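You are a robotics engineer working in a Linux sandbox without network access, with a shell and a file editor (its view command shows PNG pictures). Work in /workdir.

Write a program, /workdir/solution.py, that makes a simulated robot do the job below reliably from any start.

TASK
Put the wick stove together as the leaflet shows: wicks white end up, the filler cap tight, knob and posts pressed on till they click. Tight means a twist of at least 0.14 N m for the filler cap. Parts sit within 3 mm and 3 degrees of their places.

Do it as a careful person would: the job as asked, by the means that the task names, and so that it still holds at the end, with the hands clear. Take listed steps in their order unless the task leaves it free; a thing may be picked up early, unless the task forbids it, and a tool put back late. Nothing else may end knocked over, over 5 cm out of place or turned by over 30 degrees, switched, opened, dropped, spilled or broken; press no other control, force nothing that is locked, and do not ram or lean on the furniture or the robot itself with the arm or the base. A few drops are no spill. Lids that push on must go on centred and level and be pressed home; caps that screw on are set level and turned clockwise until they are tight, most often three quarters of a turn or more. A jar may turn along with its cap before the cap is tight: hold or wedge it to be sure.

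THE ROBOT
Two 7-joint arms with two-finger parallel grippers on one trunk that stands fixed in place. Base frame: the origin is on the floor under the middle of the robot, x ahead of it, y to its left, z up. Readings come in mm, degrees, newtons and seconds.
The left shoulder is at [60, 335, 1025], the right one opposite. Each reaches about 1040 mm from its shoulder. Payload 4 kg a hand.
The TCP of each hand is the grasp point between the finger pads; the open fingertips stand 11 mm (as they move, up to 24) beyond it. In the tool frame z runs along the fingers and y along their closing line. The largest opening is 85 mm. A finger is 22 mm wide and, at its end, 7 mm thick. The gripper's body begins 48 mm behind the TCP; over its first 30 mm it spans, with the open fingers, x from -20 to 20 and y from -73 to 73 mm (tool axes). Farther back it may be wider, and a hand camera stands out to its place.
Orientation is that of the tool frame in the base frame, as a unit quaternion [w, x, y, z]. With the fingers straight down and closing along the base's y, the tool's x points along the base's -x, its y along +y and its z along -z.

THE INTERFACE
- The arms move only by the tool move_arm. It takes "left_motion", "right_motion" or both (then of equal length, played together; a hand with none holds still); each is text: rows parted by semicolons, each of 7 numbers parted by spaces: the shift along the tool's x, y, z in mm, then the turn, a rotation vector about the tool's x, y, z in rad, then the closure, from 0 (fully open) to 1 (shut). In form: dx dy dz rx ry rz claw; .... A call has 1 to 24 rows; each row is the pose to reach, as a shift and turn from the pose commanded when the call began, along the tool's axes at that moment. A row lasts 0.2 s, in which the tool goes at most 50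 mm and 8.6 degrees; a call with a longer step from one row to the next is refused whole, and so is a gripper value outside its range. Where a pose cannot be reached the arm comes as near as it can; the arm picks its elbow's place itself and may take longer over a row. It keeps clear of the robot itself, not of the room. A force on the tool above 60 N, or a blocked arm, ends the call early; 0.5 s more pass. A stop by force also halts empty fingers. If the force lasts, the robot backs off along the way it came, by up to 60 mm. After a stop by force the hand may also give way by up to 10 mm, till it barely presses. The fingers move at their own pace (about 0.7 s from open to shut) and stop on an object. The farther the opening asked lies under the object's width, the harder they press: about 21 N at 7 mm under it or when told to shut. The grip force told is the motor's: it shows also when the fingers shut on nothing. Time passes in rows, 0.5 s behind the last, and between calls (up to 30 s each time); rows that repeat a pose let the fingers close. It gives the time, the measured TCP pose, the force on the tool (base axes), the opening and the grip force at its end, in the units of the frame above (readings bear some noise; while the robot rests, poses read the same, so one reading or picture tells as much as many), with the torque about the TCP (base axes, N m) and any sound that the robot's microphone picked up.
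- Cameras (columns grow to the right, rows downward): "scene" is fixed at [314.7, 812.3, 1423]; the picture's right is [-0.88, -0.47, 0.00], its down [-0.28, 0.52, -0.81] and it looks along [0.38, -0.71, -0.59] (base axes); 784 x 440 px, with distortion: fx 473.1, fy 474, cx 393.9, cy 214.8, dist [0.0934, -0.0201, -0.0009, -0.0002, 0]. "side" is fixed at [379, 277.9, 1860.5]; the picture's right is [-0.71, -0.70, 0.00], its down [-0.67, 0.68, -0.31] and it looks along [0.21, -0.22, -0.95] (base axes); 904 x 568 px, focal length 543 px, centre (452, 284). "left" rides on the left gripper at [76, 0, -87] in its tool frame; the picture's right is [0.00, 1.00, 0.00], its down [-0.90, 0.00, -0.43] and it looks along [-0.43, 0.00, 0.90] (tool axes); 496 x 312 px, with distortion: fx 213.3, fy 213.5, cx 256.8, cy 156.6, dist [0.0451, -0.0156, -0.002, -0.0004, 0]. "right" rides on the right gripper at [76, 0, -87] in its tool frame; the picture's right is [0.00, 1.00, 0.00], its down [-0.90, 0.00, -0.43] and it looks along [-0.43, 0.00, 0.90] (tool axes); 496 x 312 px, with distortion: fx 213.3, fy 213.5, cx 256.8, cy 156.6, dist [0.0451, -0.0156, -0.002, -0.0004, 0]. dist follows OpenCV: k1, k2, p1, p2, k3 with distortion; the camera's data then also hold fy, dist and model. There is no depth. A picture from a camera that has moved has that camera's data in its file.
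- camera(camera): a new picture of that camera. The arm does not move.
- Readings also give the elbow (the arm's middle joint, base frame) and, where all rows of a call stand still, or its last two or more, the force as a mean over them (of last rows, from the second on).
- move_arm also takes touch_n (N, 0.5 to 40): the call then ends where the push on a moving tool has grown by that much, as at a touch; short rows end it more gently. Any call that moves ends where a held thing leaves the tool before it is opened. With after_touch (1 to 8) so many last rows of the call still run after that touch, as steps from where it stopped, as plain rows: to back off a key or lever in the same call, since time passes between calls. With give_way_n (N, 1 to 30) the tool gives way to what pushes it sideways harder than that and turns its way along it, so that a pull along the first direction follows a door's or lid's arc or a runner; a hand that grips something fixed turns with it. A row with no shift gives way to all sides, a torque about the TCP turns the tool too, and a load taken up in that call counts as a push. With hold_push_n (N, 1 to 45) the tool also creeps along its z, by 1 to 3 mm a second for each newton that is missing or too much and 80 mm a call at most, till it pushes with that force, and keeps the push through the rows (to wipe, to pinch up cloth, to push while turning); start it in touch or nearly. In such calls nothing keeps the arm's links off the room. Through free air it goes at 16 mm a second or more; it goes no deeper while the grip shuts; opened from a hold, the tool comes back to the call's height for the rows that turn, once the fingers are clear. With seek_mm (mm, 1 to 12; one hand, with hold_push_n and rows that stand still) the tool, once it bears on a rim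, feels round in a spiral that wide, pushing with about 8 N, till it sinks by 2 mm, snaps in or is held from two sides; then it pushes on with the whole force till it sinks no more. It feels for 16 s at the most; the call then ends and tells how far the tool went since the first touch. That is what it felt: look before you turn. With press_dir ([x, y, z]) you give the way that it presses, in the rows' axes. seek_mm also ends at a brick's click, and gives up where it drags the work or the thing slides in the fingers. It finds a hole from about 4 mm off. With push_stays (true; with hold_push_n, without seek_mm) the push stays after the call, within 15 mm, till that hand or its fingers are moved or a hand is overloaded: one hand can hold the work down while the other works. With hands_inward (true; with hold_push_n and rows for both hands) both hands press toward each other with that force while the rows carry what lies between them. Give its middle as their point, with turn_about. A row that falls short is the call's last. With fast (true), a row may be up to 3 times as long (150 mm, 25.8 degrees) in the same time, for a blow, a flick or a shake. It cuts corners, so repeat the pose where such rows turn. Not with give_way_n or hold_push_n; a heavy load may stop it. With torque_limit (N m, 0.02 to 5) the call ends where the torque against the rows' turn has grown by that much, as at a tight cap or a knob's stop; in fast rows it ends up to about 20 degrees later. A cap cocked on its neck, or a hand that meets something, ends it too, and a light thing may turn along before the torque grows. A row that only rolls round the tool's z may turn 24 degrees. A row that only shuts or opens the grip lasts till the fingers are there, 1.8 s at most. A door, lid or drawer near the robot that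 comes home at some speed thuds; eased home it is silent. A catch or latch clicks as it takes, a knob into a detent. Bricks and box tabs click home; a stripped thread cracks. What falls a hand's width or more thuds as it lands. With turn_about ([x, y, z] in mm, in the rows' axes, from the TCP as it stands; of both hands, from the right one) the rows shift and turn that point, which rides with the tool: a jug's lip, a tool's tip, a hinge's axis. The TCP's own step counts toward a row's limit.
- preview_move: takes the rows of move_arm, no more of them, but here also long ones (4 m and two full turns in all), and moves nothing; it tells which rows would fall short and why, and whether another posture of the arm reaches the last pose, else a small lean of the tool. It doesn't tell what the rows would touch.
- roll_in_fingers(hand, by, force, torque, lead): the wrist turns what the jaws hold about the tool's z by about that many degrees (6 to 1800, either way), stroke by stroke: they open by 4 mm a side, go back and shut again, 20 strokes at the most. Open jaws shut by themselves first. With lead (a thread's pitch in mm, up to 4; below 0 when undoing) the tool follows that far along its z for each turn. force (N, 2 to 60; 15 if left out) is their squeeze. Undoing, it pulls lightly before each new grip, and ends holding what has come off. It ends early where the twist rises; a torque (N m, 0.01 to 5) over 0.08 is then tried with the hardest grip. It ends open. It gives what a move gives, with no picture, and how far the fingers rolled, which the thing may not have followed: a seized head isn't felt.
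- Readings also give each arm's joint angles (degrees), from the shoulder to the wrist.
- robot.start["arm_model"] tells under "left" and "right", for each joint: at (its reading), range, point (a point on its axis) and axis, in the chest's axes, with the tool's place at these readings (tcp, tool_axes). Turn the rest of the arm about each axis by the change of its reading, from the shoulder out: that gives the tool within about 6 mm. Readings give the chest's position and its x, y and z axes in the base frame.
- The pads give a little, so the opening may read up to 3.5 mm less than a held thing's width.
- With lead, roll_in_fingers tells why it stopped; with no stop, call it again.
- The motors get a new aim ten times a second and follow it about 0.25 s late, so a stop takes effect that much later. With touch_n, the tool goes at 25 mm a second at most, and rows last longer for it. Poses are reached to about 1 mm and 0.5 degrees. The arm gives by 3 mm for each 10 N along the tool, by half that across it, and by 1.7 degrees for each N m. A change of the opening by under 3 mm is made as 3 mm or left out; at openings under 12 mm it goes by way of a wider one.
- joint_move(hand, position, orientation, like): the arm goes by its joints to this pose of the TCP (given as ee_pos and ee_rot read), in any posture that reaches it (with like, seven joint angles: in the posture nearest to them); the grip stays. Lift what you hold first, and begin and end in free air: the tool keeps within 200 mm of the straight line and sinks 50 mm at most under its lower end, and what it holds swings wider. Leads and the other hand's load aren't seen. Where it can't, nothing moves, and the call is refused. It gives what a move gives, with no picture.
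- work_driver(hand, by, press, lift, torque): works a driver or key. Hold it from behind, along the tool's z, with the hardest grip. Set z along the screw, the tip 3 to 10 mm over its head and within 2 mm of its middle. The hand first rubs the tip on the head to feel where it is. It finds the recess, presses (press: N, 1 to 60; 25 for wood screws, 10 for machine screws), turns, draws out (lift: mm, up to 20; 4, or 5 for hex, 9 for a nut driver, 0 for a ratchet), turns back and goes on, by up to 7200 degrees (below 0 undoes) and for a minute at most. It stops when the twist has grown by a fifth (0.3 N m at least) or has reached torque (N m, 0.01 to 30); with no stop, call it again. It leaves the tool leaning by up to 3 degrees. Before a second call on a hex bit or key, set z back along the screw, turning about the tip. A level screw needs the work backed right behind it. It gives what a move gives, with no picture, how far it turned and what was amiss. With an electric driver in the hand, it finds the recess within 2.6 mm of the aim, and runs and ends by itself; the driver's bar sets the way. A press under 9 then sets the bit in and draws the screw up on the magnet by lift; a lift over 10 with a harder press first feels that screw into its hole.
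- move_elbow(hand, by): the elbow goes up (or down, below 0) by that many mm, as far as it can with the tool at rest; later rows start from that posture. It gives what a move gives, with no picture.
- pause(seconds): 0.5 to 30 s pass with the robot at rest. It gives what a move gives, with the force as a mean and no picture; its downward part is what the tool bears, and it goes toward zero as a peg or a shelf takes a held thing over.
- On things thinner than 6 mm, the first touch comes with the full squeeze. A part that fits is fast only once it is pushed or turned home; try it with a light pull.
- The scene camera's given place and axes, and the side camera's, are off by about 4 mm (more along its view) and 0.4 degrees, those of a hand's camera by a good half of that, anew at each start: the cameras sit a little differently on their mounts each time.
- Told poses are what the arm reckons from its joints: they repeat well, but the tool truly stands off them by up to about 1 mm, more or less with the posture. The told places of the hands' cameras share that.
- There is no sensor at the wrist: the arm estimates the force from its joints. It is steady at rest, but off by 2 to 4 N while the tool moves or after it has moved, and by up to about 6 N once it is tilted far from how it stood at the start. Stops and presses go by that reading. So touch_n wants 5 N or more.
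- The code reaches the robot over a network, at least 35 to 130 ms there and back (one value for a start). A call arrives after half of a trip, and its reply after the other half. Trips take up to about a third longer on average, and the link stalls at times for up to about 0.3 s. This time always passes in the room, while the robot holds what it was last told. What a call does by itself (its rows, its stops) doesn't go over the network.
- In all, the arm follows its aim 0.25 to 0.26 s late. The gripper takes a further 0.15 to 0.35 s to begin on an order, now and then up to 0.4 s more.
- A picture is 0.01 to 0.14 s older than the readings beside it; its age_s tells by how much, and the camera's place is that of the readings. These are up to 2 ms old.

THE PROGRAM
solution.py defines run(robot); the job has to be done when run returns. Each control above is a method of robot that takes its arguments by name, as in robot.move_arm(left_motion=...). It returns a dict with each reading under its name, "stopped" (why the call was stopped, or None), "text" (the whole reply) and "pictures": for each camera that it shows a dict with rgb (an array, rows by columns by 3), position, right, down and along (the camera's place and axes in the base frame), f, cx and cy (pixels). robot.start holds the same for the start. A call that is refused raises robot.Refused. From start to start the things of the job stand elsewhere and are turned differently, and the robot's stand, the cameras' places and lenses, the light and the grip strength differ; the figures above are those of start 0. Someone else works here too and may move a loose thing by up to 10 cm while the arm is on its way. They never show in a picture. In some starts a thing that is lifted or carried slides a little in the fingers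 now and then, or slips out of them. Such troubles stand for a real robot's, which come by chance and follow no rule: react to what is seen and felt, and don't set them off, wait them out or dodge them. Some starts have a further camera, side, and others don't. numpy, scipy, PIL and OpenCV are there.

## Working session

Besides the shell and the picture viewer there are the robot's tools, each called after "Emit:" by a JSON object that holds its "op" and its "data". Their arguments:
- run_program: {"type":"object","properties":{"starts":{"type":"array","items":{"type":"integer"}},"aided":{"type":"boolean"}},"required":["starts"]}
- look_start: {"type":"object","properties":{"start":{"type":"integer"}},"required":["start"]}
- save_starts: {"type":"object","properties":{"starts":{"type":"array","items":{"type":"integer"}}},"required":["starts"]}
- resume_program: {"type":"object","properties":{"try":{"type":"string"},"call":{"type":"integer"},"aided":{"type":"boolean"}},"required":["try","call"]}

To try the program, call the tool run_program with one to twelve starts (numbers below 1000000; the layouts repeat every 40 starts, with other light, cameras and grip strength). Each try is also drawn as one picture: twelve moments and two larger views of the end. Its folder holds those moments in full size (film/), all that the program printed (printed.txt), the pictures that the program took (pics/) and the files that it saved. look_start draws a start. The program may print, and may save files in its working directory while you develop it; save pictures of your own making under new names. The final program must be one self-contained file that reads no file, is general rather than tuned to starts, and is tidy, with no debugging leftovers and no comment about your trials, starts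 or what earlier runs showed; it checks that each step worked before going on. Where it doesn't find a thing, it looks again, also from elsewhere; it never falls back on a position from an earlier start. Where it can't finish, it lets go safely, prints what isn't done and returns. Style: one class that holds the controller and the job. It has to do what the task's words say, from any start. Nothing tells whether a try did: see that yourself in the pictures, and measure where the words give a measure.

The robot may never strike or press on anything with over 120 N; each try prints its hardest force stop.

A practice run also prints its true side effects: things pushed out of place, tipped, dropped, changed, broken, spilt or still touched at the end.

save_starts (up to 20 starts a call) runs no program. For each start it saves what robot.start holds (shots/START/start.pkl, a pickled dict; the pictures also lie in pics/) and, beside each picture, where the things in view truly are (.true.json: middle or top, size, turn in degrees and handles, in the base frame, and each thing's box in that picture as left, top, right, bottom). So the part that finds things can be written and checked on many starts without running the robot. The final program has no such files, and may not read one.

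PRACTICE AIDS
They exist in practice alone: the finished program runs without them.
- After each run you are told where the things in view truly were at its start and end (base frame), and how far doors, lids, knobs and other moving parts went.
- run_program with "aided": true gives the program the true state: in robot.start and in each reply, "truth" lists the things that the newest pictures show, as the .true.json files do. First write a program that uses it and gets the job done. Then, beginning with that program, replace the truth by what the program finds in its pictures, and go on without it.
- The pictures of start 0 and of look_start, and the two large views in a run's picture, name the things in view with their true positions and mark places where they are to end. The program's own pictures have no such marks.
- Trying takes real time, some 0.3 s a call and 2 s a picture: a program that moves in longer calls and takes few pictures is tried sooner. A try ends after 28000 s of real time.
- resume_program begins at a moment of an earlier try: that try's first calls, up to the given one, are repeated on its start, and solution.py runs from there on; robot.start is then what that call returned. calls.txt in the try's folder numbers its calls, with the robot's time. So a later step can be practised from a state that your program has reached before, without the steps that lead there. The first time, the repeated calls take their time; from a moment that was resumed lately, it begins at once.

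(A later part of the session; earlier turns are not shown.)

```bash
cd /workdir && cat src/a_geo.py src/b_models.py src/c_robot.py
```

```text
"""Put the wick stove together with two arms and their hand cameras.

Every thing is a rigid model made of tubes and boxes. The same models serve to
find the things in the pictures and to keep the hands clear of them. Lengths
are in mm, angles in degrees, and a pose is a 4 x 4 matrix in the base frame.
"""
from functools import lru_cache
from itertools import combinations, product
from types import SimpleNamespace as Record

import cv2
import numpy as np
from numpy.linalg import inv, norm
from scipy import ndimage
from scipy.spatial.transform import Rotation


# ------------------------------------------------------------------ poses

def shift(x=0, y=0, z=0):
    """Pure translation(s); the arguments broadcast."""
    v = np.stack(np.broadcast_arrays(x, y, z), -1)
    pose = np.tile(np.eye(4), v.shape[:-1] + (1, 1))
    pose[..., :3, 3] = v
    return pose


def turn(x=0, y=0, z=0):
    """Pure rotation(s) by a rotation vector; the arguments broadcast."""
    v = np.stack(np.broadcast_arrays(x, y, z), -1).astype(float)
    pose = np.tile(np.eye(4), v.shape[:-1] + (1, 1))
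    matrices = Rotation.from_rotvec(v.reshape(-1, 3), degrees=True).as_matrix()
    pose[..., :3, :3] = matrices.reshape(v.shape[:-1] + (3, 3))
    return pose


def apply(pose, points):
    return points @ np.swapaxes(pose[..., :3, :3], -1, -2) + pose[..., None, :3, 3]


def unit(v):
    return v / (norm(v, axis=-1, keepdims=True) + 1e-9)


def angle(a, b):
    return np.degrees(np.arccos(np.clip((unit(a) * unit(b)).sum(-1), -1, 1)))


def rotation_vector(pose):
    return Rotation.from_matrix(pose[..., :3, :3]).as_rotvec(degrees=True)


def swing(a, b):
    """The shortest rotation(s) from direction a to direction b."""
    v = unit(np.cross(a, b) + [1e-7, 0, 0]) * angle(a, b)[..., None]
    return turn(*np.moveaxis(v, -1, 0))


def polar(radius, degrees):
    return radius * np.cos(np.radians(degrees)), radius * np.sin(np.radians(degrees))


def grid(*axes):
    return np.stack(np.meshgrid(*axes, indexing="ij"), -1).reshape(-1, len(axes))


def span(low, high, step):
    return np.linspace(low, high, int(np.ceil((high - low) / step)) + 1)


def directions(step):
    """Unit vectors all round, about `step` degrees apart, with straight up, level and straight down among them."""
    return np.array([(*polar(across, a), up) for up, across in zip(*polar(1, np.arange(0, 181, step)))
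                     for a in np.linspace(0, 360, max(1, round(360 * across / step)), endpoint=False)])


UP = np.array([0, 0, 1.0])
DOWN = turn(y=180)      # the tool with its fingers straight down


# ------------------------------------------------------------------ solids

def tube(outer, low, high, inner=0, at=(0, 0), colour=None):
    return Record(round=True, inner=inner, outer=outer, low=low, high=high,
                  pose=shift(*at), back=shift(-at[0], -at[1]), colour=colour)


def box(xs, ys, zs, yaw=0, colour=None):
    low, high = np.sort([xs, ys, zs], axis=1).T
    return Record(round=False, low=low, high=high, pose=turn(z=yaw), back=turn(z=-yaw), colour=colour)


def skin(solid, step, inset=False):
    """Points all over a solid's surface, about `step` apart, or just under it."""
    cut = inset * np.minimum(2, (solid.high - solid.low) / 3)
    low, high = solid.low + cut, solid.high - cut
    if solid.round:
        outer = solid.outer - inset * min(2, (solid.outer - solid.inner) / 2)
        rings = [(r, z) for r in span(solid.inner, outer, step) for z in span(low, high, step)
                 if r == outer or z in (low, high)]
        points = np.array([(*polar(r, a), z) for r, z in rings
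                           for a in np.arange(0, 360, 360 / np.ceil(1 + 6.3 * r / step))])
    else:
        points = grid(*(span(a, b, step) for a, b in zip(low, high)))
        points = points[((points == low) | (points == high)).any(1)]
    return apply(solid.pose, points)


def distance(solid, points):
    """Signed distance of points from a solid."""
    x, y, z = apply(solid.back, points).T
    if solid.round:
        r = np.hypot(x, y)
        radial = np.maximum(r - solid.outer, solid.inner - r) if solid.inner else r - solid.outer
        out = np.array([radial, np.maximum(solid.low - z, z - solid.high)])
    else:
        out = np.array([np.maximum(a - v, v - b) for v, a, b in zip((x, y, z), solid.low, solid.high)])
    return norm(np.maximum(out, 0), axis=0) + np.minimum(out.max(0), 0)


def hides(solid, points, eye, slack=0.4):
    """Whether a solid lies between points and the eye."""
    p = apply(solid.back, points)
    d = apply(solid.back, eye) - p + 1e-9
    axes = slice(2, 3) if solid.round else slice(0, 3)
    t0, t1 = ((face - p[..., axes]) / d[..., axes] for face in (solid.low + slack, solid.high - slack))
    enter, leave = np.minimum(t0, t1).max(-1).clip(0), np.maximum(t0, t1).min(-1).clip(None, 1)
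    if not solid.round:
        return enter < leave
    nearest = np.clip(-(p[..., 0] * d[..., 0] + p[..., 1] * d[..., 1]) / (d[..., 0] ** 2 + d[..., 1] ** 2),
                      enter, leave)
    r = [np.hypot(p[..., 0] + t * d[..., 0], p[..., 1] + t * d[..., 1]) for t in (nearest, enter, leave)]
    return (enter < leave) & (r[0] < solid.outer - slack) & (np.maximum(r[1], r[2]) > solid.inner + slack)


def separation(things, points, horizon=70):
    """Signed distance of points from the nearest of some things, up to the horizon."""
    flat = points.reshape(-1, 3)
    gaps = np.full(len(flat), float(horizon))
    low, high = flat.min(0, initial=np.inf), flat.max(0, initial=-np.inf)
    for thing in things:
        centre, reach = middle(thing), thing.shape.radius + horizon
        if norm(centre - centre.clip(low, high)) < reach:
            near = ((flat - centre) ** 2).sum(1) < reach ** 2
            local = apply(inv(thing.pose), flat[near])
            gaps[near] = np.min([gaps[near]] + [distance(solid, local) for solid in thing.shape.solids], axis=0)
    return gaps.reshape(points.shape[:-1])


def middle(thing):
    return apply(thing.pose, thing.shape.middle[None])[0]


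def bottom(thing):
    return apply(thing.pose, thing.shape.points)[:, 2].min()


def top(thing):
    return apply(thing.pose, thing.shape.points)[:, 2].max()


# ------------------------------------------------------------------ the things of the job

def ring(radius, z, at=(0, 0)):
    """Points on a level circle, each with the step to the next."""
    count = 2 * int(7 + 0.35 * radius)
    x, y = polar(radius, np.linspace(0, 360, count, endpoint=False))
    return np.c_[at[0] + x, at[1] + y, z + 0 * x, 2 * np.pi / count * np.c_[-y, x, 0 * x]]


def line(start, end, step=6, pose=np.eye(4)):
    """Points on a straight edge, each with the step to the next."""
    start, end = apply(pose, np.array([start, end], float))
    count = int(2 + norm(end - start) / step)
    along = (np.arange(count)[:, None] + 0.5) / count
    return np.c_[start + along * (end - start), np.tile((end - start) / count, (count, 1))]


def frame(x, y, z):
    """The edges of a level rectangle with half sides x and y."""
    corners = [(x, y, z), (-x, y, z), (-x, -y, z), (x, -y, z)]
    return [line(corners[k - 1], corners[k]) for k in range(4)]


def model(solids, edges, cell=4, spin=0, level=False, reversible=False, rod=False, mouth=0,
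          grips=(), entry=0, rise=0, drops=(0,), clicks=0, sinks=0):
    """A rigid thing. The sides of its coloured tubes count as edges, too.

    cell: the step in which it is searched for     spin: the turn after which it looks the same (0 if round)
    level: it can only stand level                 reversible: its two ends are alike
    rod: it is thin and stands in holes            mouth: the radius within which its lower end is hollow
    entry: how high over its seat it may touch     rise: how high over its seat it clears the stove's parts
    drops: heights from which it may be let go     clicks: the height of its shoulder, if it is pressed home
    sinks: how far it goes down as it is screwed on
    """
    points = np.concatenate([skin(s, 2 * cell) for s in solids])
    centre = (points.min(0) + points.max(0)) / 2
    spots = np.concatenate([skin(s, cell, inset=True) for s in solids if s.colour == solids[0].colour or rod])
    spots = np.random.default_rng(0).permutation(spots)[:16 * cell - 20]
    return Record(solids=solids, edges=np.concatenate(edges), points=points, spots=spots, colour=solids[0].colour,
                  middle=centre, radius=norm(points - centre, axis=1).max(), height=points[:, 2].max(),
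                  flip=shift(*centre) @ turn(y=180) @ shift(*-centre), cell=cell, spin=spin, level=level,
                  reversible=reversible, rod=rod, mouth=mouth, grips=grips, entry=entry, rise=rise, drops=drops,
                  clicks=clicks, sinks=sinks)


def grip(width, low, high, anchors, depth, x=0, y=0, yaw=0, release=None):
    """A line on a part, from height low to high, that the pads may take: at an anchor, `depth` behind their tips."""
    return Record(width=width, low=low, high=high, anchors=anchors, depth=depth, x=x, y=y, yaw=yaw,
                  release=release or width + 8)


BOARD_THICKNESS = 12
BURNER = 106.7      # height of the burner's floor over the board
TANK = 62           # height at which wicks and posts rest
NECK, SPINDLE = (-48, 83), (-48, -83)
WICK_HOLES = [polar(38, 22.5 + 45 * k) for k in range(8)]
SOCKETS = [polar(90, a) for a in (60, 180, 300)]
STANDS = {"wick": grid([20, -20], [-54, -18, 18, 54]), "post": grid([0], [40, 0, -40])}      # in the two blocks

# Ranges of log(red / green), log(blue / green) and log(brightness), relative to the board.
# Steel mirrors what it stands on, so it has one range for the board and one for the table.
COLOURS = {
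    "wood": [((0.13, 0.21), (-0.24, -0.12), (-1.0, -0.25))],
    "green": [((-0.8, -0.12), (-0.2, 0.05), (-1.8, -0.3))],
    "red": [((0.55, 1.5), (-0.2, 0.2), (-1.8, -0.2))],
    "brass": [((-0.1, 0.35), (-0.9, -0.4), (-1.0, 0.4))],
    "iron": [((-0.07, 0.04), (0.07, 0.2), (-2.2, -0.75))],
    "cotton": [((-0.03, 0.05), (-0.07, 0.05), (-0.55, 0.4))],
    "steel": [((-0.03, 0.1), (-0.14, 0.04), (-2.0, -0.45)), ((0.1, 0.4), (-0.45, -0.1), (-2.8, -1.25))],
}

MODELS = {
    "stove": model(
        [tube(116.4, 0, 57, colour="green"), tube(104, 57, TANK + 1), tube(43, TANK, BURNER - 4),
         tube(67.9, BURNER - 4, BURNER), tube(67.9, BURNER, 114.5, 65), tube(25.5, BURNER, 114.5),
         tube(46.6, BURNER, 111.5, 44.5), tube(10.2, TANK, 95.4, at=NECK), tube(6.6, TANK, 87, at=SPINDLE),
         tube(3, 87, 96, at=SPINDLE)] + [tube(10.65, TANK, 77, 6.5, at) for at in SOCKETS],
        [ring(116.4, 57), ring(67.9, 114.5), ring(25, 114.5), ring(8.6, 95.4, NECK), ring(6.6, 87, SPINDLE)]
        + [ring(5.7, BURNER, at) for at in WICK_HOLES] + [ring(r, 77, at) for at in SOCKETS for r in (7.8, 10.65)],
        spin=360, level=True, cell=8),
    "bench": model([box((-225, 135), (-430, 430), (-BOARD_THICKNESS, 0)),
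                    box((-250, 500), (-800, 470), (-400, -BOARD_THICKNESS))], frame(1, 1, 0), cell=100),
    "wick block": model([box((-36, 36), (-70, 70), (0, 25), colour="wood")], frame(36, 70, 25) + frame(36, 70, 0),
                        spin=180, level=True),
    "post block": model([box((-16, 16), (-56, 56), (0, 35), colour="wood")], frame(16, 56, 35) + frame(16, 56, 0),
                        spin=180, level=True),
    "backdrop": model([box((200, 600), (-800, 470), (0, 120)), box((240, 600), (-800, 470), (120, 400))],
                      frame(1, 1, 0), cell=100),
    "knob": model(
        [tube(13, 0, 13.5, colour="red"), tube(11, 13.5, 17, colour="red")],
        [ring(13, 0), ring(13, 13.5), ring(11, 17), ring(3.2, 0)],
        mouth=7, grips=[grip(26, 0, 14, [9], 7)], entry=8, rise=20, clicks=17),
    "filler cap": model(
        [tube(15, 0, 16, colour="brass")], [ring(15, 0), ring(14.5, 16), ring(11.5, 0)],
        mouth=11.5, grips=[grip(30, 0, 16, [9], 7)], entry=5.5, rise=18, sinks=6),
    "wick": model(
        [tube(3.8, 0, 40, colour="steel"), tube(3.8, 40, 64, colour="cotton")], [ring(3.8, z) for z in (0, 40, 64)],
        rod=True, grips=[grip(7.6, 25, 64, [55, 49, 43], 9, release=14)], entry=45, rise=70, drops=(10, 18, 26)),
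    "inner chimney": model(
        [tube(29, 0, 85, 27.3, colour="steel")], [ring(r, z) for r in (29, 27.3) for z in (0, 85)],
        reversible=True, cell=5, grips=[grip(58, 0, 85, [70, 55], 13)], entry=8, rise=28),
    "flame spreader": model(
        [tube(26, 0, 6, colour="iron"), tube(29.6, 6, 8.5, colour="iron"), tube(6, 8.5, 26, colour="iron")],
        [ring(29.6, 8.5), ring(29.6, 6), ring(6, 26), ring(26, 0)],
        grips=[grip(12, 10, 26, [18.5], 8), grip(59, 4, 10, [7], 5)], entry=6, rise=18),
    "outer chimney": model(
        [tube(49, 0, 90, 47.4, colour="steel")], [ring(r, z) for r in (49, 47.4) for z in (0, 90)],
        reversible=True, cell=6, grips=[grip(2, 0, 90, [84], 8, y=48.2, release=8)], entry=8, rise=116),
    "heat shield": model(
        [tube(64, 0, 105, 62.8, colour="green")], [ring(r, z) for r in (64, 62.8) for z in (0, 105)],
        reversible=True, cell=6, grips=[grip(2, 0, 105, [99], 7, y=63.4, release=9)], entry=8, rise=116),
    "post": model(
        [tube(6, 0, 155, colour="steel"), tube(3, 155, 164, colour="steel")], [ring(6, 0), ring(6, 155), ring(3, 162)],
        rod=True, grips=[grip(12, 60, 155, [138, 110, 84], 14)], entry=15, rise=27, clicks=155),
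    "pan support": model(
        [tube(103.8, 0, 3, 72.7, colour="iron")]
        + [box((30, 103), (-1.8, 1.8), (3, 20), yaw, colour="iron") for yaw in range(0, 360, 60)],
        [ring(103.8, 3), ring(72.7, 3)] + [ring(4.2, 3, polar(90, a)) for a in (30, 150, 270)]
        + [line((30, y, z), (72, y, z), 8, turn(z=yaw)) for yaw in range(0, 360, 60) for y in (-1.8, 1.8) for z in (3, 20)],
        spin=120, cell=6, grips=[grip(3.6, 3, 20, [11], 9, x=39, yaw=yaw) for yaw in (0, 60)], entry=9, rise=20),
}


def rack(rod):
    """The model of a block with a rod in each of its stands."""
    block, radius, height = MODELS[f"{rod} block"], MODELS[rod].solids[0].outer, MODELS[rod].height
    return model(block.solids + [tube(radius, block.height, height, at=at, colour="steel") for at in STANDS[rod]],
                 [block.edges] + [ring(radius, height, at)[::2] for at in STANDS[rod]], spin=180, level=True)


MODELS.update({f"{rod} rack": rack(rod) for rod in STANDS})

# The leaflet's steps in their order: a part and its seat on the stove.
STEPS = ([("knob", shift(*SPINDLE, 88)), ("filler cap", shift(*NECK, 90))]
         + [("wick", shift(*hole, TANK)) for hole in WICK_HOLES]
         + [("inner chimney", shift(z=BURNER)), ("flame spreader", shift(z=BURNER + 79)),
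            ("outer chimney", shift(z=BURNER)), ("heat shield", shift(z=BURNER))]
         + [("post", shift(*socket, TANK)) for socket in SOCKETS]
         + [("pan support", shift(z=TANK + 155) @ turn(z=30))])


def make_thing(name, pose):
    """A thing where it stands. `sure`: it was seen there from close by; `lost`: it may be anywhere."""
    return Record(name=name, shape=MODELS[name], pose=pose, views=[], sure=False, lost=False, seated=False, fast=False,
                  decoys=[], setbacks=0)


def misfit(shape, pose, seat):
    """How far a part is off a seat, in units of what is allowed: 3 mm and 3 degrees."""
    error = inv(seat) @ pose
    lean = angle(error[:3, 2] * (np.sign(error[2, 2]) if shape.reversible else 1), UP)
    twist = np.degrees(np.arctan2(error[1, 0], error[0, 0])) if shape.spin else 0
    twist = abs((twist + shape.spin / 2) % (shape.spin or 1) - shape.spin / 2)
    offset = apply(error, shape.middle[None])[0] - shape.middle
    return max(norm(offset - offset[2].clip(-shape.sinks, 0) * UP), lean, twist) / 3


# ------------------------------------------------------------------ the robot

HANDS = ("left", "right")
OPEN = 85.0
UPPER_ARM, FOREARM, WRIST = 420.8, 314.3, 310.0
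CAMERA = shift(75.7, 0, -87) @ turn(y=-25.5) @ turn(z=90)      # nominal, in the tool frame


def fingertip(opening):
    """How far the fingertips stand beyond the TCP."""
    return np.sqrt(57.49 ** 2 - (opening / 2 - 5.7) ** 2) - 33.3


@lru_cache(maxsize=None)
def hand_model(opening):
    """The hand's solids, and points on it with the room that each one needs."""
    h, tip = opening / 2, fingertip(opening)
    fingers, bulk = [], []
    for s in (-1, 1):
        fingers += [box((-11, 11), (s * h, s * (h + 7)), (tip - 8, tip)),
                    box((-11, 11), (s * h, s * (h + 13)), (tip - 38, tip - 6))]
        bulk += [box((-18, 18), (s * (h + 2), s * (h + 32)), (tip - 55, tip - 38)),
                 box((-16, 16), (s * (2 + 0.4 * h), s * (58 + 0.4 * h)), (-90, tip - 55))]
    bulk += [box((-20, 20), (-40, 40), (-100, -48)), box((20, 100), (-15, 15), (-115, -83)),
             box((-56, -30), (-20, 20), (-118, -82)), box((35, 82), (-47, 47), (-166, -138))]
    wrist = grid([0], [0], span(-WRIST, -135, 20))
    groups = [(skin(s, 4.5), 0) for s in fingers] + [(skin(s, 13), 4) for s in bulk] + [(wrist, 54)]
    return Record(fingers=fingers + bulk[:4], points=np.concatenate([p for p, _ in groups]),
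                  room=np.concatenate([np.full(len(p), room) for p, room in groups]))


def arm_posture(shoulder, tools):
    """Wrist and elbow of the arm with its elbow up, for tool poses."""
    wrist = tools[..., :3, 3] - WRIST * tools[..., :3, 2]
    length = norm(wrist - shoulder, axis=-1, keepdims=True)
    out = (wrist - shoulder) / length
    along = (UPPER_ARM ** 2 - FOREARM ** 2 + length ** 2) / (2 * length)
    rise = np.sqrt(np.maximum(UPPER_ARM ** 2 - along ** 2, 0))
    return wrist, shoulder + along * out + rise * unit(UP - out * out[..., 2:])


def strain(shoulder, tools):
    """How awkward tool poses are for the arm: 0 is easy, infinite is out of reach."""
    wrist, elbow = arm_posture(shoulder, tools)
    length, pointing = norm(wrist - shoulder, axis=-1), tools[..., :3, 2]
    bend = angle(wrist - elbow, pointing)
    roll = angle(np.cross(pointing, wrist - elbow), tools[..., :3, 1])
    cost = 0
    for value, easy, limit in ((length, 640, 722), (length, 400, 310), (bend, 92, 112), (bend, 45, 18),
                               (roll, 80, 140), (angle(pointing, -UP), 20, 62)):
        excess = np.maximum((value - easy) / (limit - easy), 0)
        cost = cost + np.where(excess > 1, np.inf, excess ** 2)
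    return cost
```

```bash
cd /workdir && cat src/d_views.py src/e_search.py
```

```text
# ------------------------------------------------------------------ pictures

def camera_pose(picture):
    return np.r_[np.column_stack([picture[key] for key in ("right", "down", "along", "position")]), [[0, 0, 0, 1]]]


def make_view(picture, pose, tool, opening):
    """An undistorted picture taken from `pose`; `free` marks the pixels that the hand leaves open."""
    height, width = picture["rgb"].shape[:2]
    lens = np.array([[picture["f"], 0, picture["cx"]], [0, picture.get("fy", picture["f"]), picture["cy"]], [0, 0, 1]])
    x, y = cv2.initUndistortRectifyMap(lens, np.array(picture.get("dist", [0.0] * 5), float), None, lens,
                                       (width, height), cv2.CV_32FC1)
    image = cv2.remap(picture["rgb"].astype(np.float32), x, y, cv2.INTER_CUBIC, borderMode=cv2.BORDER_REPLICATE)
    view = Record(image=image.clip(0, 255), lens=lens, pose=pose, eye=pose[:3, 3], maps={}, before=None,
                  trust=1)
    free = ((x > 3) & (x < width - 4) & (y > 3) & (y < height - 4)).astype(np.uint8)
    if tool is not None:
        for solid in hand_model(round(opening)).fingers:
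            pixels = project(view, apply(tool, grid(*zip(solid.low, solid.high))))
            cv2.fillConvexPoly(free, cv2.convexHull(pixels.round().astype(np.int32)), 0)
    view.free = cv2.erode(free, np.ones((3, 3), np.uint8), borderValue=0) > 0
    tone = 85 * np.log(view.image + 80)
    grey = tone.mean(2, keepdims=True)
    view.tone = 0.8 * grey + 2.5 * (tone - grey)
    return view


def project(view, points):
    p = (points - view.eye) @ (view.pose[:3, :3] @ view.lens.T)
    return p[..., :2] / np.maximum(p[..., 2:], 1e-3)


def pixel_index(view, pixels):
    """Row and column of the nearest pixels; what lies outside falls on the border, which is never free."""
    height, width = view.free.shape
    return ((pixels[..., 1] + 0.5).clip(0, height - 1).astype(int),
            (pixels[..., 0] + 0.5).clip(0, width - 1).astype(int))


def unblocked(points, seen, eye, things):
    """Those of the seen points that no thing hides from the eye."""
    for thing in things:
        back = inv(thing.pose)
        local, origin = apply(back, points), apply(back, eye[None])[0]
        near = seen & (norm(np.cross(unit(local - origin), thing.shape.middle - origin), axis=-1) < thing.shape.radius)
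        if near.any():
            seen[near] = ~np.any([hides(solid, local[near], origin[None]) for solid in thing.shape.solids], axis=0)
    return seen


def outline(shape, poses, view, blockers=(), stride=1):
    """A model's edges as a view shows them, for one pose or many."""
    eye = apply(inv(poses), view.eye[None])
    edges = [np.broadcast_to(shape.edges[::stride], poses.shape[:-2] + shape.edges[::stride].shape)]
    for solid in shape.solids:
        if solid.round and solid.colour and solid.high - solid.low > 8:
            side = line((0, 0, solid.low), (0, 0, solid.high), max(3, solid.outer / 8))[::stride]
            x, y, _ = np.moveaxis(eye - solid.pose[:3, 3], -1, 0)
            bearing = np.degrees(np.arctan2(y, x))
            spread = np.degrees(np.arccos(np.minimum(solid.outer / np.hypot(x, y), 1)))
            for x, y in (polar(solid.outer, bearing - spread), polar(solid.outer, bearing + spread)):
                edges.append(np.stack(np.broadcast_arrays(x + solid.pose[0, 3], y + solid.pose[1, 3], *side.T[2:]), -1))
    edges = np.concatenate(edges, -2)
    points = apply(poses, edges[..., :3])
    pixels = project(view, points)
    steps = 10 * (project(view, apply(poses, edges[..., :3] + 0.1 * edges[..., 3:])) - pixels)
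    exposed = unblocked(points, view.free[pixel_index(view, pixels)], view.eye, blockers)
    seen = exposed.copy()
    for solid in shape.solids:
        seen &= ~hides(solid, edges[..., :3], eye)
    full = norm(edges[..., 3:], axis=-1) * view.lens[0, 0] / norm(eye - shape.middle, axis=-1)
    return Record(points=points, pixels=pixels, normals=unit(steps[..., ::-1] * [1, -1]), seen=seen,
                  lengths=norm(steps, axis=-1) * seen, exposed=(full * exposed).sum(-1), whole=full.sum(-1))


def nearest_edges(view, pixels, normals, reach):
    """The offsets along the normals at which the picture has an edge, and the edges' contrast."""
    steps = np.arange(-reach - 2.5, reach + 2.51, 0.5)
    profile = 0
    for aside in (-1, 0, 1):
        spots = (pixels + aside * normals[:, ::-1] * [1, -1])[:, None] + steps[:, None] * normals[:, None]
        profile = profile + cv2.remap(view.tone, spots.astype(np.float32), None, cv2.INTER_CUBIC) / 3
    slope = 2 * norm(ndimage.gaussian_filter1d(profile, 1.3, axis=1, order=1), axis=2)
    before, here, after = slope[:, :-2], slope[:, 1:-1], slope[:, 2:]
    steps = steps[1:-1]
    peaks = here * (here >= before) * (here > after) * (abs(steps) <= reach) * np.exp(-0.5 * (steps / reach) ** 2)
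    best = np.arange(len(pixels)), peaks.argmax(1)
    bend = np.minimum(before[best] - 2 * here[best] + after[best], -1e-6)
    return steps[best[1]] + (0.25 * (before[best] - after[best]) / bend).clip(-0.5, 0.5), peaks[best]


def fit(things, views, sigma, reaches=(4, 3, 2, 1.5, 1.5), blockers=(), pivot=None):
    """The small common motion of some things that lays their edges on those of the pictures.

    sigma tells how far they may stray: along and about the axes of `pivot`.
    """
    pivot = shift(*middle(things[0])) if pivot is None else pivot
    axes, stiffness, change = pivot[:3, :3], np.diag(1 / np.square(sigma)), np.zeros(6)
    motion = np.eye(4)
    for reach in reaches:
        slopes, offsets, weights = [np.zeros((0, 6))], [[]], [[]]
        for view, thing in product(views, things):
            edges = outline(thing.shape, motion @ thing.pose, view, [other for other in blockers if other is not thing])
            if not edges.seen.any():
                continue
            points, pixels, normals = edges.points[edges.seen], edges.pixels[edges.seen], edges.normals[edges.seen]
            offset, contrast = nearest_edges(view, pixels, normals, reach)
            pull = np.stack([((project(view, points + 0.1 * axis) - pixels) * normals).sum(1) * 10 for axis in axes.T], 1)
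            slopes.append(np.c_[pull, np.radians(np.cross((points - pivot[:3, 3]) @ axes, pull))])
            offsets.append(offset)
            weights.append(contrast ** 2 / (contrast ** 2 + 25) * np.minimum(edges.lengths[edges.seen] / 2, 1))
        slopes, offsets, weights = (np.concatenate(v) for v in (slopes, offsets, weights))
        offsets = offsets + slopes @ change
        for scale in (reach, reach / 2, reach / 3, reach / 3):
            weighted = slopes.T * weights / (1 + ((offsets - slopes @ change) / scale) ** 2)
            change = np.linalg.solve(weighted @ slopes + stiffness, weighted @ offsets)
        motion = pivot @ shift(*change[:3]) @ turn(*change[3:]) @ inv(pivot)
    return motion


def fitted(shape, pose, views, sigma, **options):
    return fit([Record(shape=shape, pose=pose)], views, sigma, **options) @ pose


def calibrate(pictures, opening):
    """Where a hand's camera truly sits in the tool frame, from the open fingers in its pictures."""
    tip, edges = fingertip(opening), []
    for y in (-opening / 2, opening / 2):
        s = np.sign(y)
        edges += [line((-11, y, tip - 33), (-11, y, tip - 6), 2), line((-7, y, tip), (7, y, tip), 2),
                  line((9.6, y + 2 * s, tip - 1.8), (9.6, y + 5 * s, tip - 1.8), 0.8),
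                  line((11, y + 6.5 * s, tip - 5), (11, y + 6.5 * s, tip - 30), 2.5),
                  line((11, y + 2 * s, tip - 37.5), (11, y + 5.5 * s, tip - 37.5), 0.8)]
    views = [make_view(picture, CAMERA, None, opening) for picture in pictures]
    fingers = Record(solids=[], edges=np.concatenate(edges), middle=np.zeros(3))
    return inv(fitted(fingers, np.eye(4), views, [3] * 3 + [0.1] * 3, pivot=CAMERA,
                      reaches=(12, 10, 8, 6, 4, 3, 2, 1.5, 1.2, 1.2))) @ CAMERA


# ------------------------------------------------------------------ finding things

def board_colour(views):
    """The colour of the largest bright surface in the views; if it is burnt out, its hue is taken from its shade."""
    pixels = np.concatenate([view.image[view.free] for view in views]) + 1
    low, high = np.percentile(pixels[:, 2], [76, 92])
    white = np.median(pixels[(pixels[:, 2] >= low) & (pixels[:, 2] <= high)], axis=0)
    shade = pixels[(pixels.max(1) < 240) & (pixels[:, 2] > 0.7 * white[2]) & (np.ptp(np.log(pixels / white), axis=1) < 0.2)]
    if white.max() > 245 and len(shade) > 100:
        white = np.median(shade / shade[:, 2:], axis=0) * white[2]
    return white


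def shows_table(view, bench):
    """The pixels that have the table behind them rather than the room."""
    table = bench.shape.solids[-1]
    low, high = apply(bench.pose, np.array([table.low, table.high]))
    rows, columns = np.indices(view.free.shape)
    rays = np.dstack([columns, rows, 1 + 0 * rows]) @ (view.pose[:3, :3] @ inv(view.lens)).T
    spots = view.eye + rays * (view.eye[2] - high[2]) / np.maximum(-rays[..., 2:], 1e-3)
    return ((spots > low) & (spots < high))[..., :2].all(2)


def colour_map(view, colour):
    """How well each pixel matches a colour, from 0 to 1."""
    if colour not in view.maps:
        r, g, b = np.log((cv2.GaussianBlur(view.image, (0, 0), 0.7) + 8) / (view.white + 8)).transpose(2, 0, 1)
        misses = [sum(((value - value.clip(*limits)) / scale) ** 2 for value, limits, scale
                      in zip((r - g, b - g, (r + g + b) / 3), ranges, (0.06, 0.06, 0.15)))
                  for ranges in COLOURS[colour]]
        view.maps[colour] = (view.trust * np.exp(-np.min(misses, axis=0))).astype(np.float16)
    return view.maps[colour]


def change_map(view):
    """How much each pixel differs from an earlier picture from the same place, from 0 to 1."""
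    if "change" not in view.maps:
        old, level = view.before
        step = np.outer(view.eye - old.eye, UP) / (level - view.eye[2])
        warp = old.lens @ old.pose[:3, :3].T @ (np.eye(3) + step) @ view.pose[:3, :3] @ inv(view.lens)
        then = cv2.warpPerspective(old.tone, warp, view.free.shape[::-1], flags=cv2.INTER_CUBIC | cv2.WARP_INVERSE_MAP)
        now, then = (cv2.GaussianBlur(tone, (0, 0), 0.8) for tone in (view.tone, then))
        noise = np.median(norm(now - then - cv2.blur(now - then, (15, 15)), axis=2)[view.free])
        broad = cv2.medianBlur((128 + 2 * (now - then)).clip(0, 255).astype(np.uint8), 19) / np.float32(2) - 64
        slope = norm(np.hypot(*np.gradient(then, axis=(0, 1))), axis=2)
        change = np.maximum(norm(now - then - broad, axis=2) - 1.5 * noise - 0.4 * slope, 0)
        view.maps["change"] = change / (change + 2 * noise + 2)
    return view.maps["change"]


def sheen_map(view):
    """How much bluer each pixel is than its surroundings, from 0 to 1: steel that lies flat mirrors the ceiling."""
    if "sheen" not in view.maps:
        blue = (128 + 2 * cv2.GaussianBlur(view.tone[..., 2] - view.tone[..., 0], (0, 0), 0.7)).clip(0, 255)
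        excess = np.maximum(blue - cv2.medianBlur(blue.astype(np.uint8), 23) - 6, 0)
        view.maps["sheen"] = excess / (excess + 25)
    return view.maps["sheen"]


def cue_map(shape, view):
    """What gives a thing away: its main colour or, for a thin shiny rod, that it wasn't there before."""
    if shape.rod:
        return change_map(view) if view.before else None
    return colour_map(view, shape.colour)


def fresh_cue_map(shape, view, known):
    """The cue, played down where a known thing of the same colour accounts for it."""
    weight = np.ones(view.free.shape, np.float32)
    for thing in known:
        if thing.shape.colour == shape.colour and not (shape.rod or thing.shape.rod or thing.shape.level):
            pixels = project(view, apply(thing.pose, thing.shape.points)).clip(-5000, 5000)
            cv2.fillConvexPoly(weight, cv2.convexHull(pixels.astype(np.int32)), 0.5)
    return weight * cue_map(shape, view)


def edge_map(view, spread):
    """How clearly there is an edge near each pixel, from 0 to 1, for eight directions of its normal."""
    if spread not in view.maps:
        dx, dy = (ndimage.gaussian_filter(view.tone, (0.8, 0.8, 0), order) for order in ((0, 1, 0), (1, 0, 0)))
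        slopes = [norm(dx * x + dy * y, axis=2) for x, y in zip(*np.float32(polar(1, np.arange(0, 180, 22.5))))]
        grain = cv2.GaussianBlur(np.min(slopes, axis=0), (0, 0), 4)
        layers = []
        for k, slope in enumerate(slopes):
            contrast = np.maximum(slope - slopes[k - 4] - 1.6 * grain, 0)
            layer = contrast / (contrast + 1.5 + cv2.GaussianBlur(slope, (0, 0), 4))
            wide = cv2.dilate(layer, np.ones((2 * spread + 1,) * 2, np.uint8))
            layers.append((layer + cv2.GaussianBlur(wide, (0, 0), 0.4 + spread / 2) * 2) / 3)
        view.maps[spread] = np.dstack(layers).astype(np.float16)
    return view.maps[spread]


def coverage(points, views, maps, blockers=()):
    """The mean of one map per view over the places where the views show some points."""
    total, count = 0, 0
    for view, values in zip(views, maps):
        if values is not None:
            index = pixel_index(view, project(view, points))
            shown = unblocked(points, view.free[index], view.eye, blockers)
            total, count = total + (values[index] * shown).sum(-1, float), count + shown.sum(-1)
    return total / (count + 0.4 * points.shape[-2])


def evidence(shape, poses, views, spread=0, blockers=(), stride=1):
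    """How well the pictures bear out a model at each pose: its edges, weighed by its cue."""
    found, expected = 0, 0
    for view in views:
        edges = outline(shape, poses, view, blockers, stride)
        layer = np.round(np.arctan2(edges.normals[..., 1], edges.normals[..., 0]) / np.pi * 8).astype(int) % 8
        found += (edge_map(view, spread)[(*pixel_index(view, edges.pixels), layer)] * edges.lengths).sum(-1)
        expected += (edges.lengths.sum(-1) + 0.5 * edges.exposed + 0.5 * edges.whole / len(views)) / 2
    if shape.rod:
        steel = apply(poses, line((0, 0, 0), (0, 0, shape.solids[0].high), 3)[:, :3])
        found *= 1 + coverage(steel, views, [sheen_map(view) for view in views], blockers) * (1 - poses[..., 2, 2] ** 2)
    maps = [cue_map(shape, view) for view in views]
    if all(values is None for values in maps):
        return found / expected
    cue = coverage(apply(poses, shape.spots[::stride]), views, maps, blockers)
    return found / expected * (2 * cue if shape.rod else 0.25 + 0.9 * cue)


def presence(shape, pose, views, known):
    """How well close views bear out a thing at one pose. A wick in a hole differs from the hole by its white end."""
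    score = evidence(shape, pose, views, 0, known)
    if shape.solids[-1].colour == "cotton":
        end = apply(pose, grid([-2, 0, 2], [-2, 0, 2], [shape.height]))
        score *= 0.6 + 1.6 * coverage(end, views, [colour_map(view, "cotton") for view in views], known)
    return score


def proposals(shape, views, low, high, turns, known):
    """For each orientation, the poses at which most of the model's main colour stands out in the views.

    Its middle lies between low and high in x and y, its lowest point between them in z.
    """
    cell = shape.cell
    pad = int(shape.radius / cell) + 2
    count = np.ceil((high - low) / cell).astype(int) + 1
    lowest = apply(turns, shape.points - shape.middle)[..., 2].min(1)
    steps = np.round((apply(turns, shape.spots - shape.middle) - lowest[:, None, None] * UP) / cell).astype(int) + [pad, pad, 0]
    size = count + [2 * pad, 2 * pad, steps[..., 2].max()]
    views = [view for view in views if view.before or not shape.rod]
    maps, volume = [fresh_cue_map(shape, view, known) for view in views], np.zeros(np.roll(size, 1), np.float32)
    for z, layer in enumerate(volume):
        cells = low + cell * (grid(np.arange(size[0]), np.arange(size[1]), [z]) - [pad, pad, 0]).reshape(*size[:2], 3)
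        layer[:] = coverage(cells[:, :, None], views, maps)
        around, busy = ndimage.gaussian_filter(layer, 3), layer > 0.1
        layer[busy] *= separation(known, cells[busy], 1) > 0
        layer -= 0.7 * around
    poses = []
    for rotation, offsets, foot in zip(turns, steps, lowest):
        match = sum(volume[z:z + count[2], x:x + count[0], y:y + count[1]] for x, y, z in offsets)
        best = match.max(0)
        x, y = np.nonzero(best == ndimage.maximum_filter(best, 5))
        top = np.argsort(-best[x, y])[:2 + 600 // len(turns)]
        places = low + cell * np.c_[x[top], y[top], match[:, x[top], y[top]].argmax(0)] - foot * UP
        poses.append(shift(*places.T) @ rotation @ shift(*-shape.middle))
    return np.concatenate(poses)


def distinct(shape, poses, scores, count):
    """The best poses that differ from one another, not all in one place."""
    marks = apply(poses, shape.middle + np.array([[0, 0, 0], [0, 0, 20], [20 * bool(shape.spin), 0, 0]]))
    scores, chosen = scores.copy(), []
    while len(chosen) < count and scores.max() > 0:
        chosen.append(scores.argmax())
        gaps = norm(marks - marks[chosen[-1]], axis=2)
        scores *= np.where(gaps.max(1) < 9, 0, np.where(gaps[:, 0] < 40, 0.94, 1))
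    return poses[chosen]


def clearance(shape, poses, known):
    """The gap between a thing and the nearest known one; below 0 where they overlap."""
    return separation(known, apply(poses, np.concatenate([shape.edges[::2, :3], shape.spots])), 12).min(-1)


def footing(shape, poses, known):
    """1 where a thing stands or lies on something; less where it leans, floats, sinks in or is off the table."""
    lean = shape.radius * np.radians((angle(poses[..., :3, 2], UP) + 45) % 90 - 45)
    upright = 1 / (1 + (lean / 75) ** 2)
    if not known:
        return upright
    gap = clearance(shape, poses, known)
    off = separation(known, apply(poses, shape.middle[None]) - 300 * UP, 1)[..., 0] > -6
    return upright * (0.5 + 0.5 / (1 + (gap / np.where(gap > 0, 8, 6)) ** 2)) * np.where(off, 0.5, 1)


def climb(shape, poses, views, known):
    """Better each pose by trying others around it, in ever smaller steps."""
    random = np.random.default_rng(0)
    lean = min(14, np.degrees(1.5 * shape.cell / shape.radius))
    size = np.array([shape.cell] * 3 + [lean * (not shape.level)] * 2 + [lean])
    for scale, spread in ((1, 2), (0.8, 2), (0.6, 1), (0.4, 1), (0.3, 1)):
        steps = (random.normal(size=(50, 6)) * size * scale * (np.arange(50) > 0)[:, None]).T
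        tries = poses[:, None] @ shift(*shape.middle) @ shift(*steps[:3]) @ turn(*steps[3:]) @ shift(*-shape.middle)
        scores = [evidence(shape, some, views, spread, stride=2) * footing(shape, some, known)
                  for some in np.split(tries, range(4, len(tries), 4))]
        poses = tries[np.arange(len(poses)), np.concatenate(scores).argmax(1)]
    return poses


def laid_down(shape, pose, known):
    """The nearest pose in which a thing stands or lies flat on what is under it."""
    axis = pose[:3, 2]
    flat = np.sign(axis[2]) * UP if abs(axis[2]) > 0.7 else axis * [1, 1, 0]
    centre = shift(*apply(pose, shape.middle[None])[0])
    pose = centre @ swing(axis, flat) @ inv(centre) @ pose
    heights = shift(z=np.arange(9, -9, -0.5)) @ pose
    return heights[np.argmax(clearance(shape, heights, known) < 0.25)]


def settle(shape, pose, views, known, flat):
    """Fit a rough pose to the pictures, flat on its support or at any lean, and find its turn about its axis."""
    sigma = [5, 5, 0.1 if known else 5, 0.01, 0.01, 8] if flat else [5, 5, 5, 10, 10, 10]
    if flat and known:
        pose = laid_down(shape, pose, known)
    pose = fitted(shape, pose, views, sigma, blockers=known)
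    if shape.spin:
        turned = pose @ turn(z=np.arange(0, shape.spin, 2))
        pose = fitted(shape, turned[evidence(shape, turned, views, 1).argmax()], views, sigma, blockers=known)
    return right_way_round(shape, pose, views, known) if shape.rod else pose


def right_way_round(shape, pose, views, known):
    """Slide a rod along its axis, either end first, to where its ends match the pictures best."""
    ends = np.array([np.eye(4), shape.flip])
    poses = (pose @ shift(z=np.arange(-24, 25))[:, None] @ ends).reshape(-1, 4, 4)
    scores = evidence(shape, poses, views, 0, known) * footing(shape, poses, known) * (1 + 0.2 * poses[:, 2, 2])
    blueness = [view.tone[..., 2] - view.tone[..., 0] for view in views]
    body, top = (coverage(apply(poses, skin(solid, 2.5, inset=True)), views, blueness, known) for solid in shape.solids)
    if shape.solids[1].colour == "cotton":
        scores *= 1 + np.tanh((body - top) / 20) * (1 - poses[:, 2, 2] ** 2)
    return poses[scores.argmax()]


def wrong_way_round(shape, pose, views, known):
    """Whether the end of a knob or cap that should be hollow looks plain, or the other one hollow."""
    vote = 0
    for view, (z, outward) in product(views if shape.mouth else [], ((0, -1), (shape.height, 1))):
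        face = apply(pose, skin(tube(shape.mouth, z, z), 1.5))
        facing = outward * pose[:3, 2] @ unit(view.eye - face.mean(0))
        index = pixel_index(view, project(view, face))
        if facing > 0.25 and unblocked(face, view.free[index], view.eye, known).all():
            dark, bright = np.percentile(view.image[index].max(1) + 10, [8, 75])
            vote += outward * facing * (0.78 - dark / bright)
    return vote > 0


def search(shape, views, low, high, known, sockets=(), decoys=()):
    """The pose of a thing that the views bear out best, and how well they do.

    It rests on something in the region from low to high, or sits in one of the sockets.
    Decoys are places where it has been looked for in vain.
    """
    def likelihood(poses):
        misses = sum(norm(apply(poses, shape.middle[None])[..., 0, :] - decoy, axis=-1) < 25 for decoy in decoys)
        return footing(shape, poses, known) * 0.7 ** misses

    axes = directions(15)
    axes = axes[axes[:, 2] > -0.1] if shape.reversible else axes
    turns = turn(z=np.arange(0, shape.spin, shape.spin / 36)) if shape.level else swing(UP, axes)
    poses = proposals(shape, views, np.array(low, float), np.array(high, float), turns, known)
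    scores = [evidence(shape, some, views, 2, stride=2) * likelihood(some) for some in np.array_split(poses, 8)]
    poses = distinct(shape, poses, np.concatenate(scores) + 1e-6, 16)
    poses = climb(shape, poses, views, known)
    poses = distinct(shape, poses, evidence(shape, poses, views, 1) * likelihood(poses) + 1e-6, 6)
    if not (shape.level or shape.reversible or shape.rod):
        poses = np.concatenate([poses, poses[:2] @ shape.flip])
    found = []
    for pose, flat in product(poses, [True] if shape.level else [True, False]):
        pose = settle(shape, pose, views, known, flat)
        doubt = (1 if flat else 0.95) * (0.7 if wrong_way_round(shape, pose, views, known) else 1)
        found.append((pose, doubt * evidence(shape, pose, views, 0, known) * likelihood(pose)))
    for pose in sockets:
        pose = fitted(shape, pose, views, [1.5, 1.5, 2, 1, 1, 1], blockers=known)
        found.append((pose, 1.05 * evidence(shape, pose, views, 0, known)))
    return max(found, key=lambda pair: pair[1])
```

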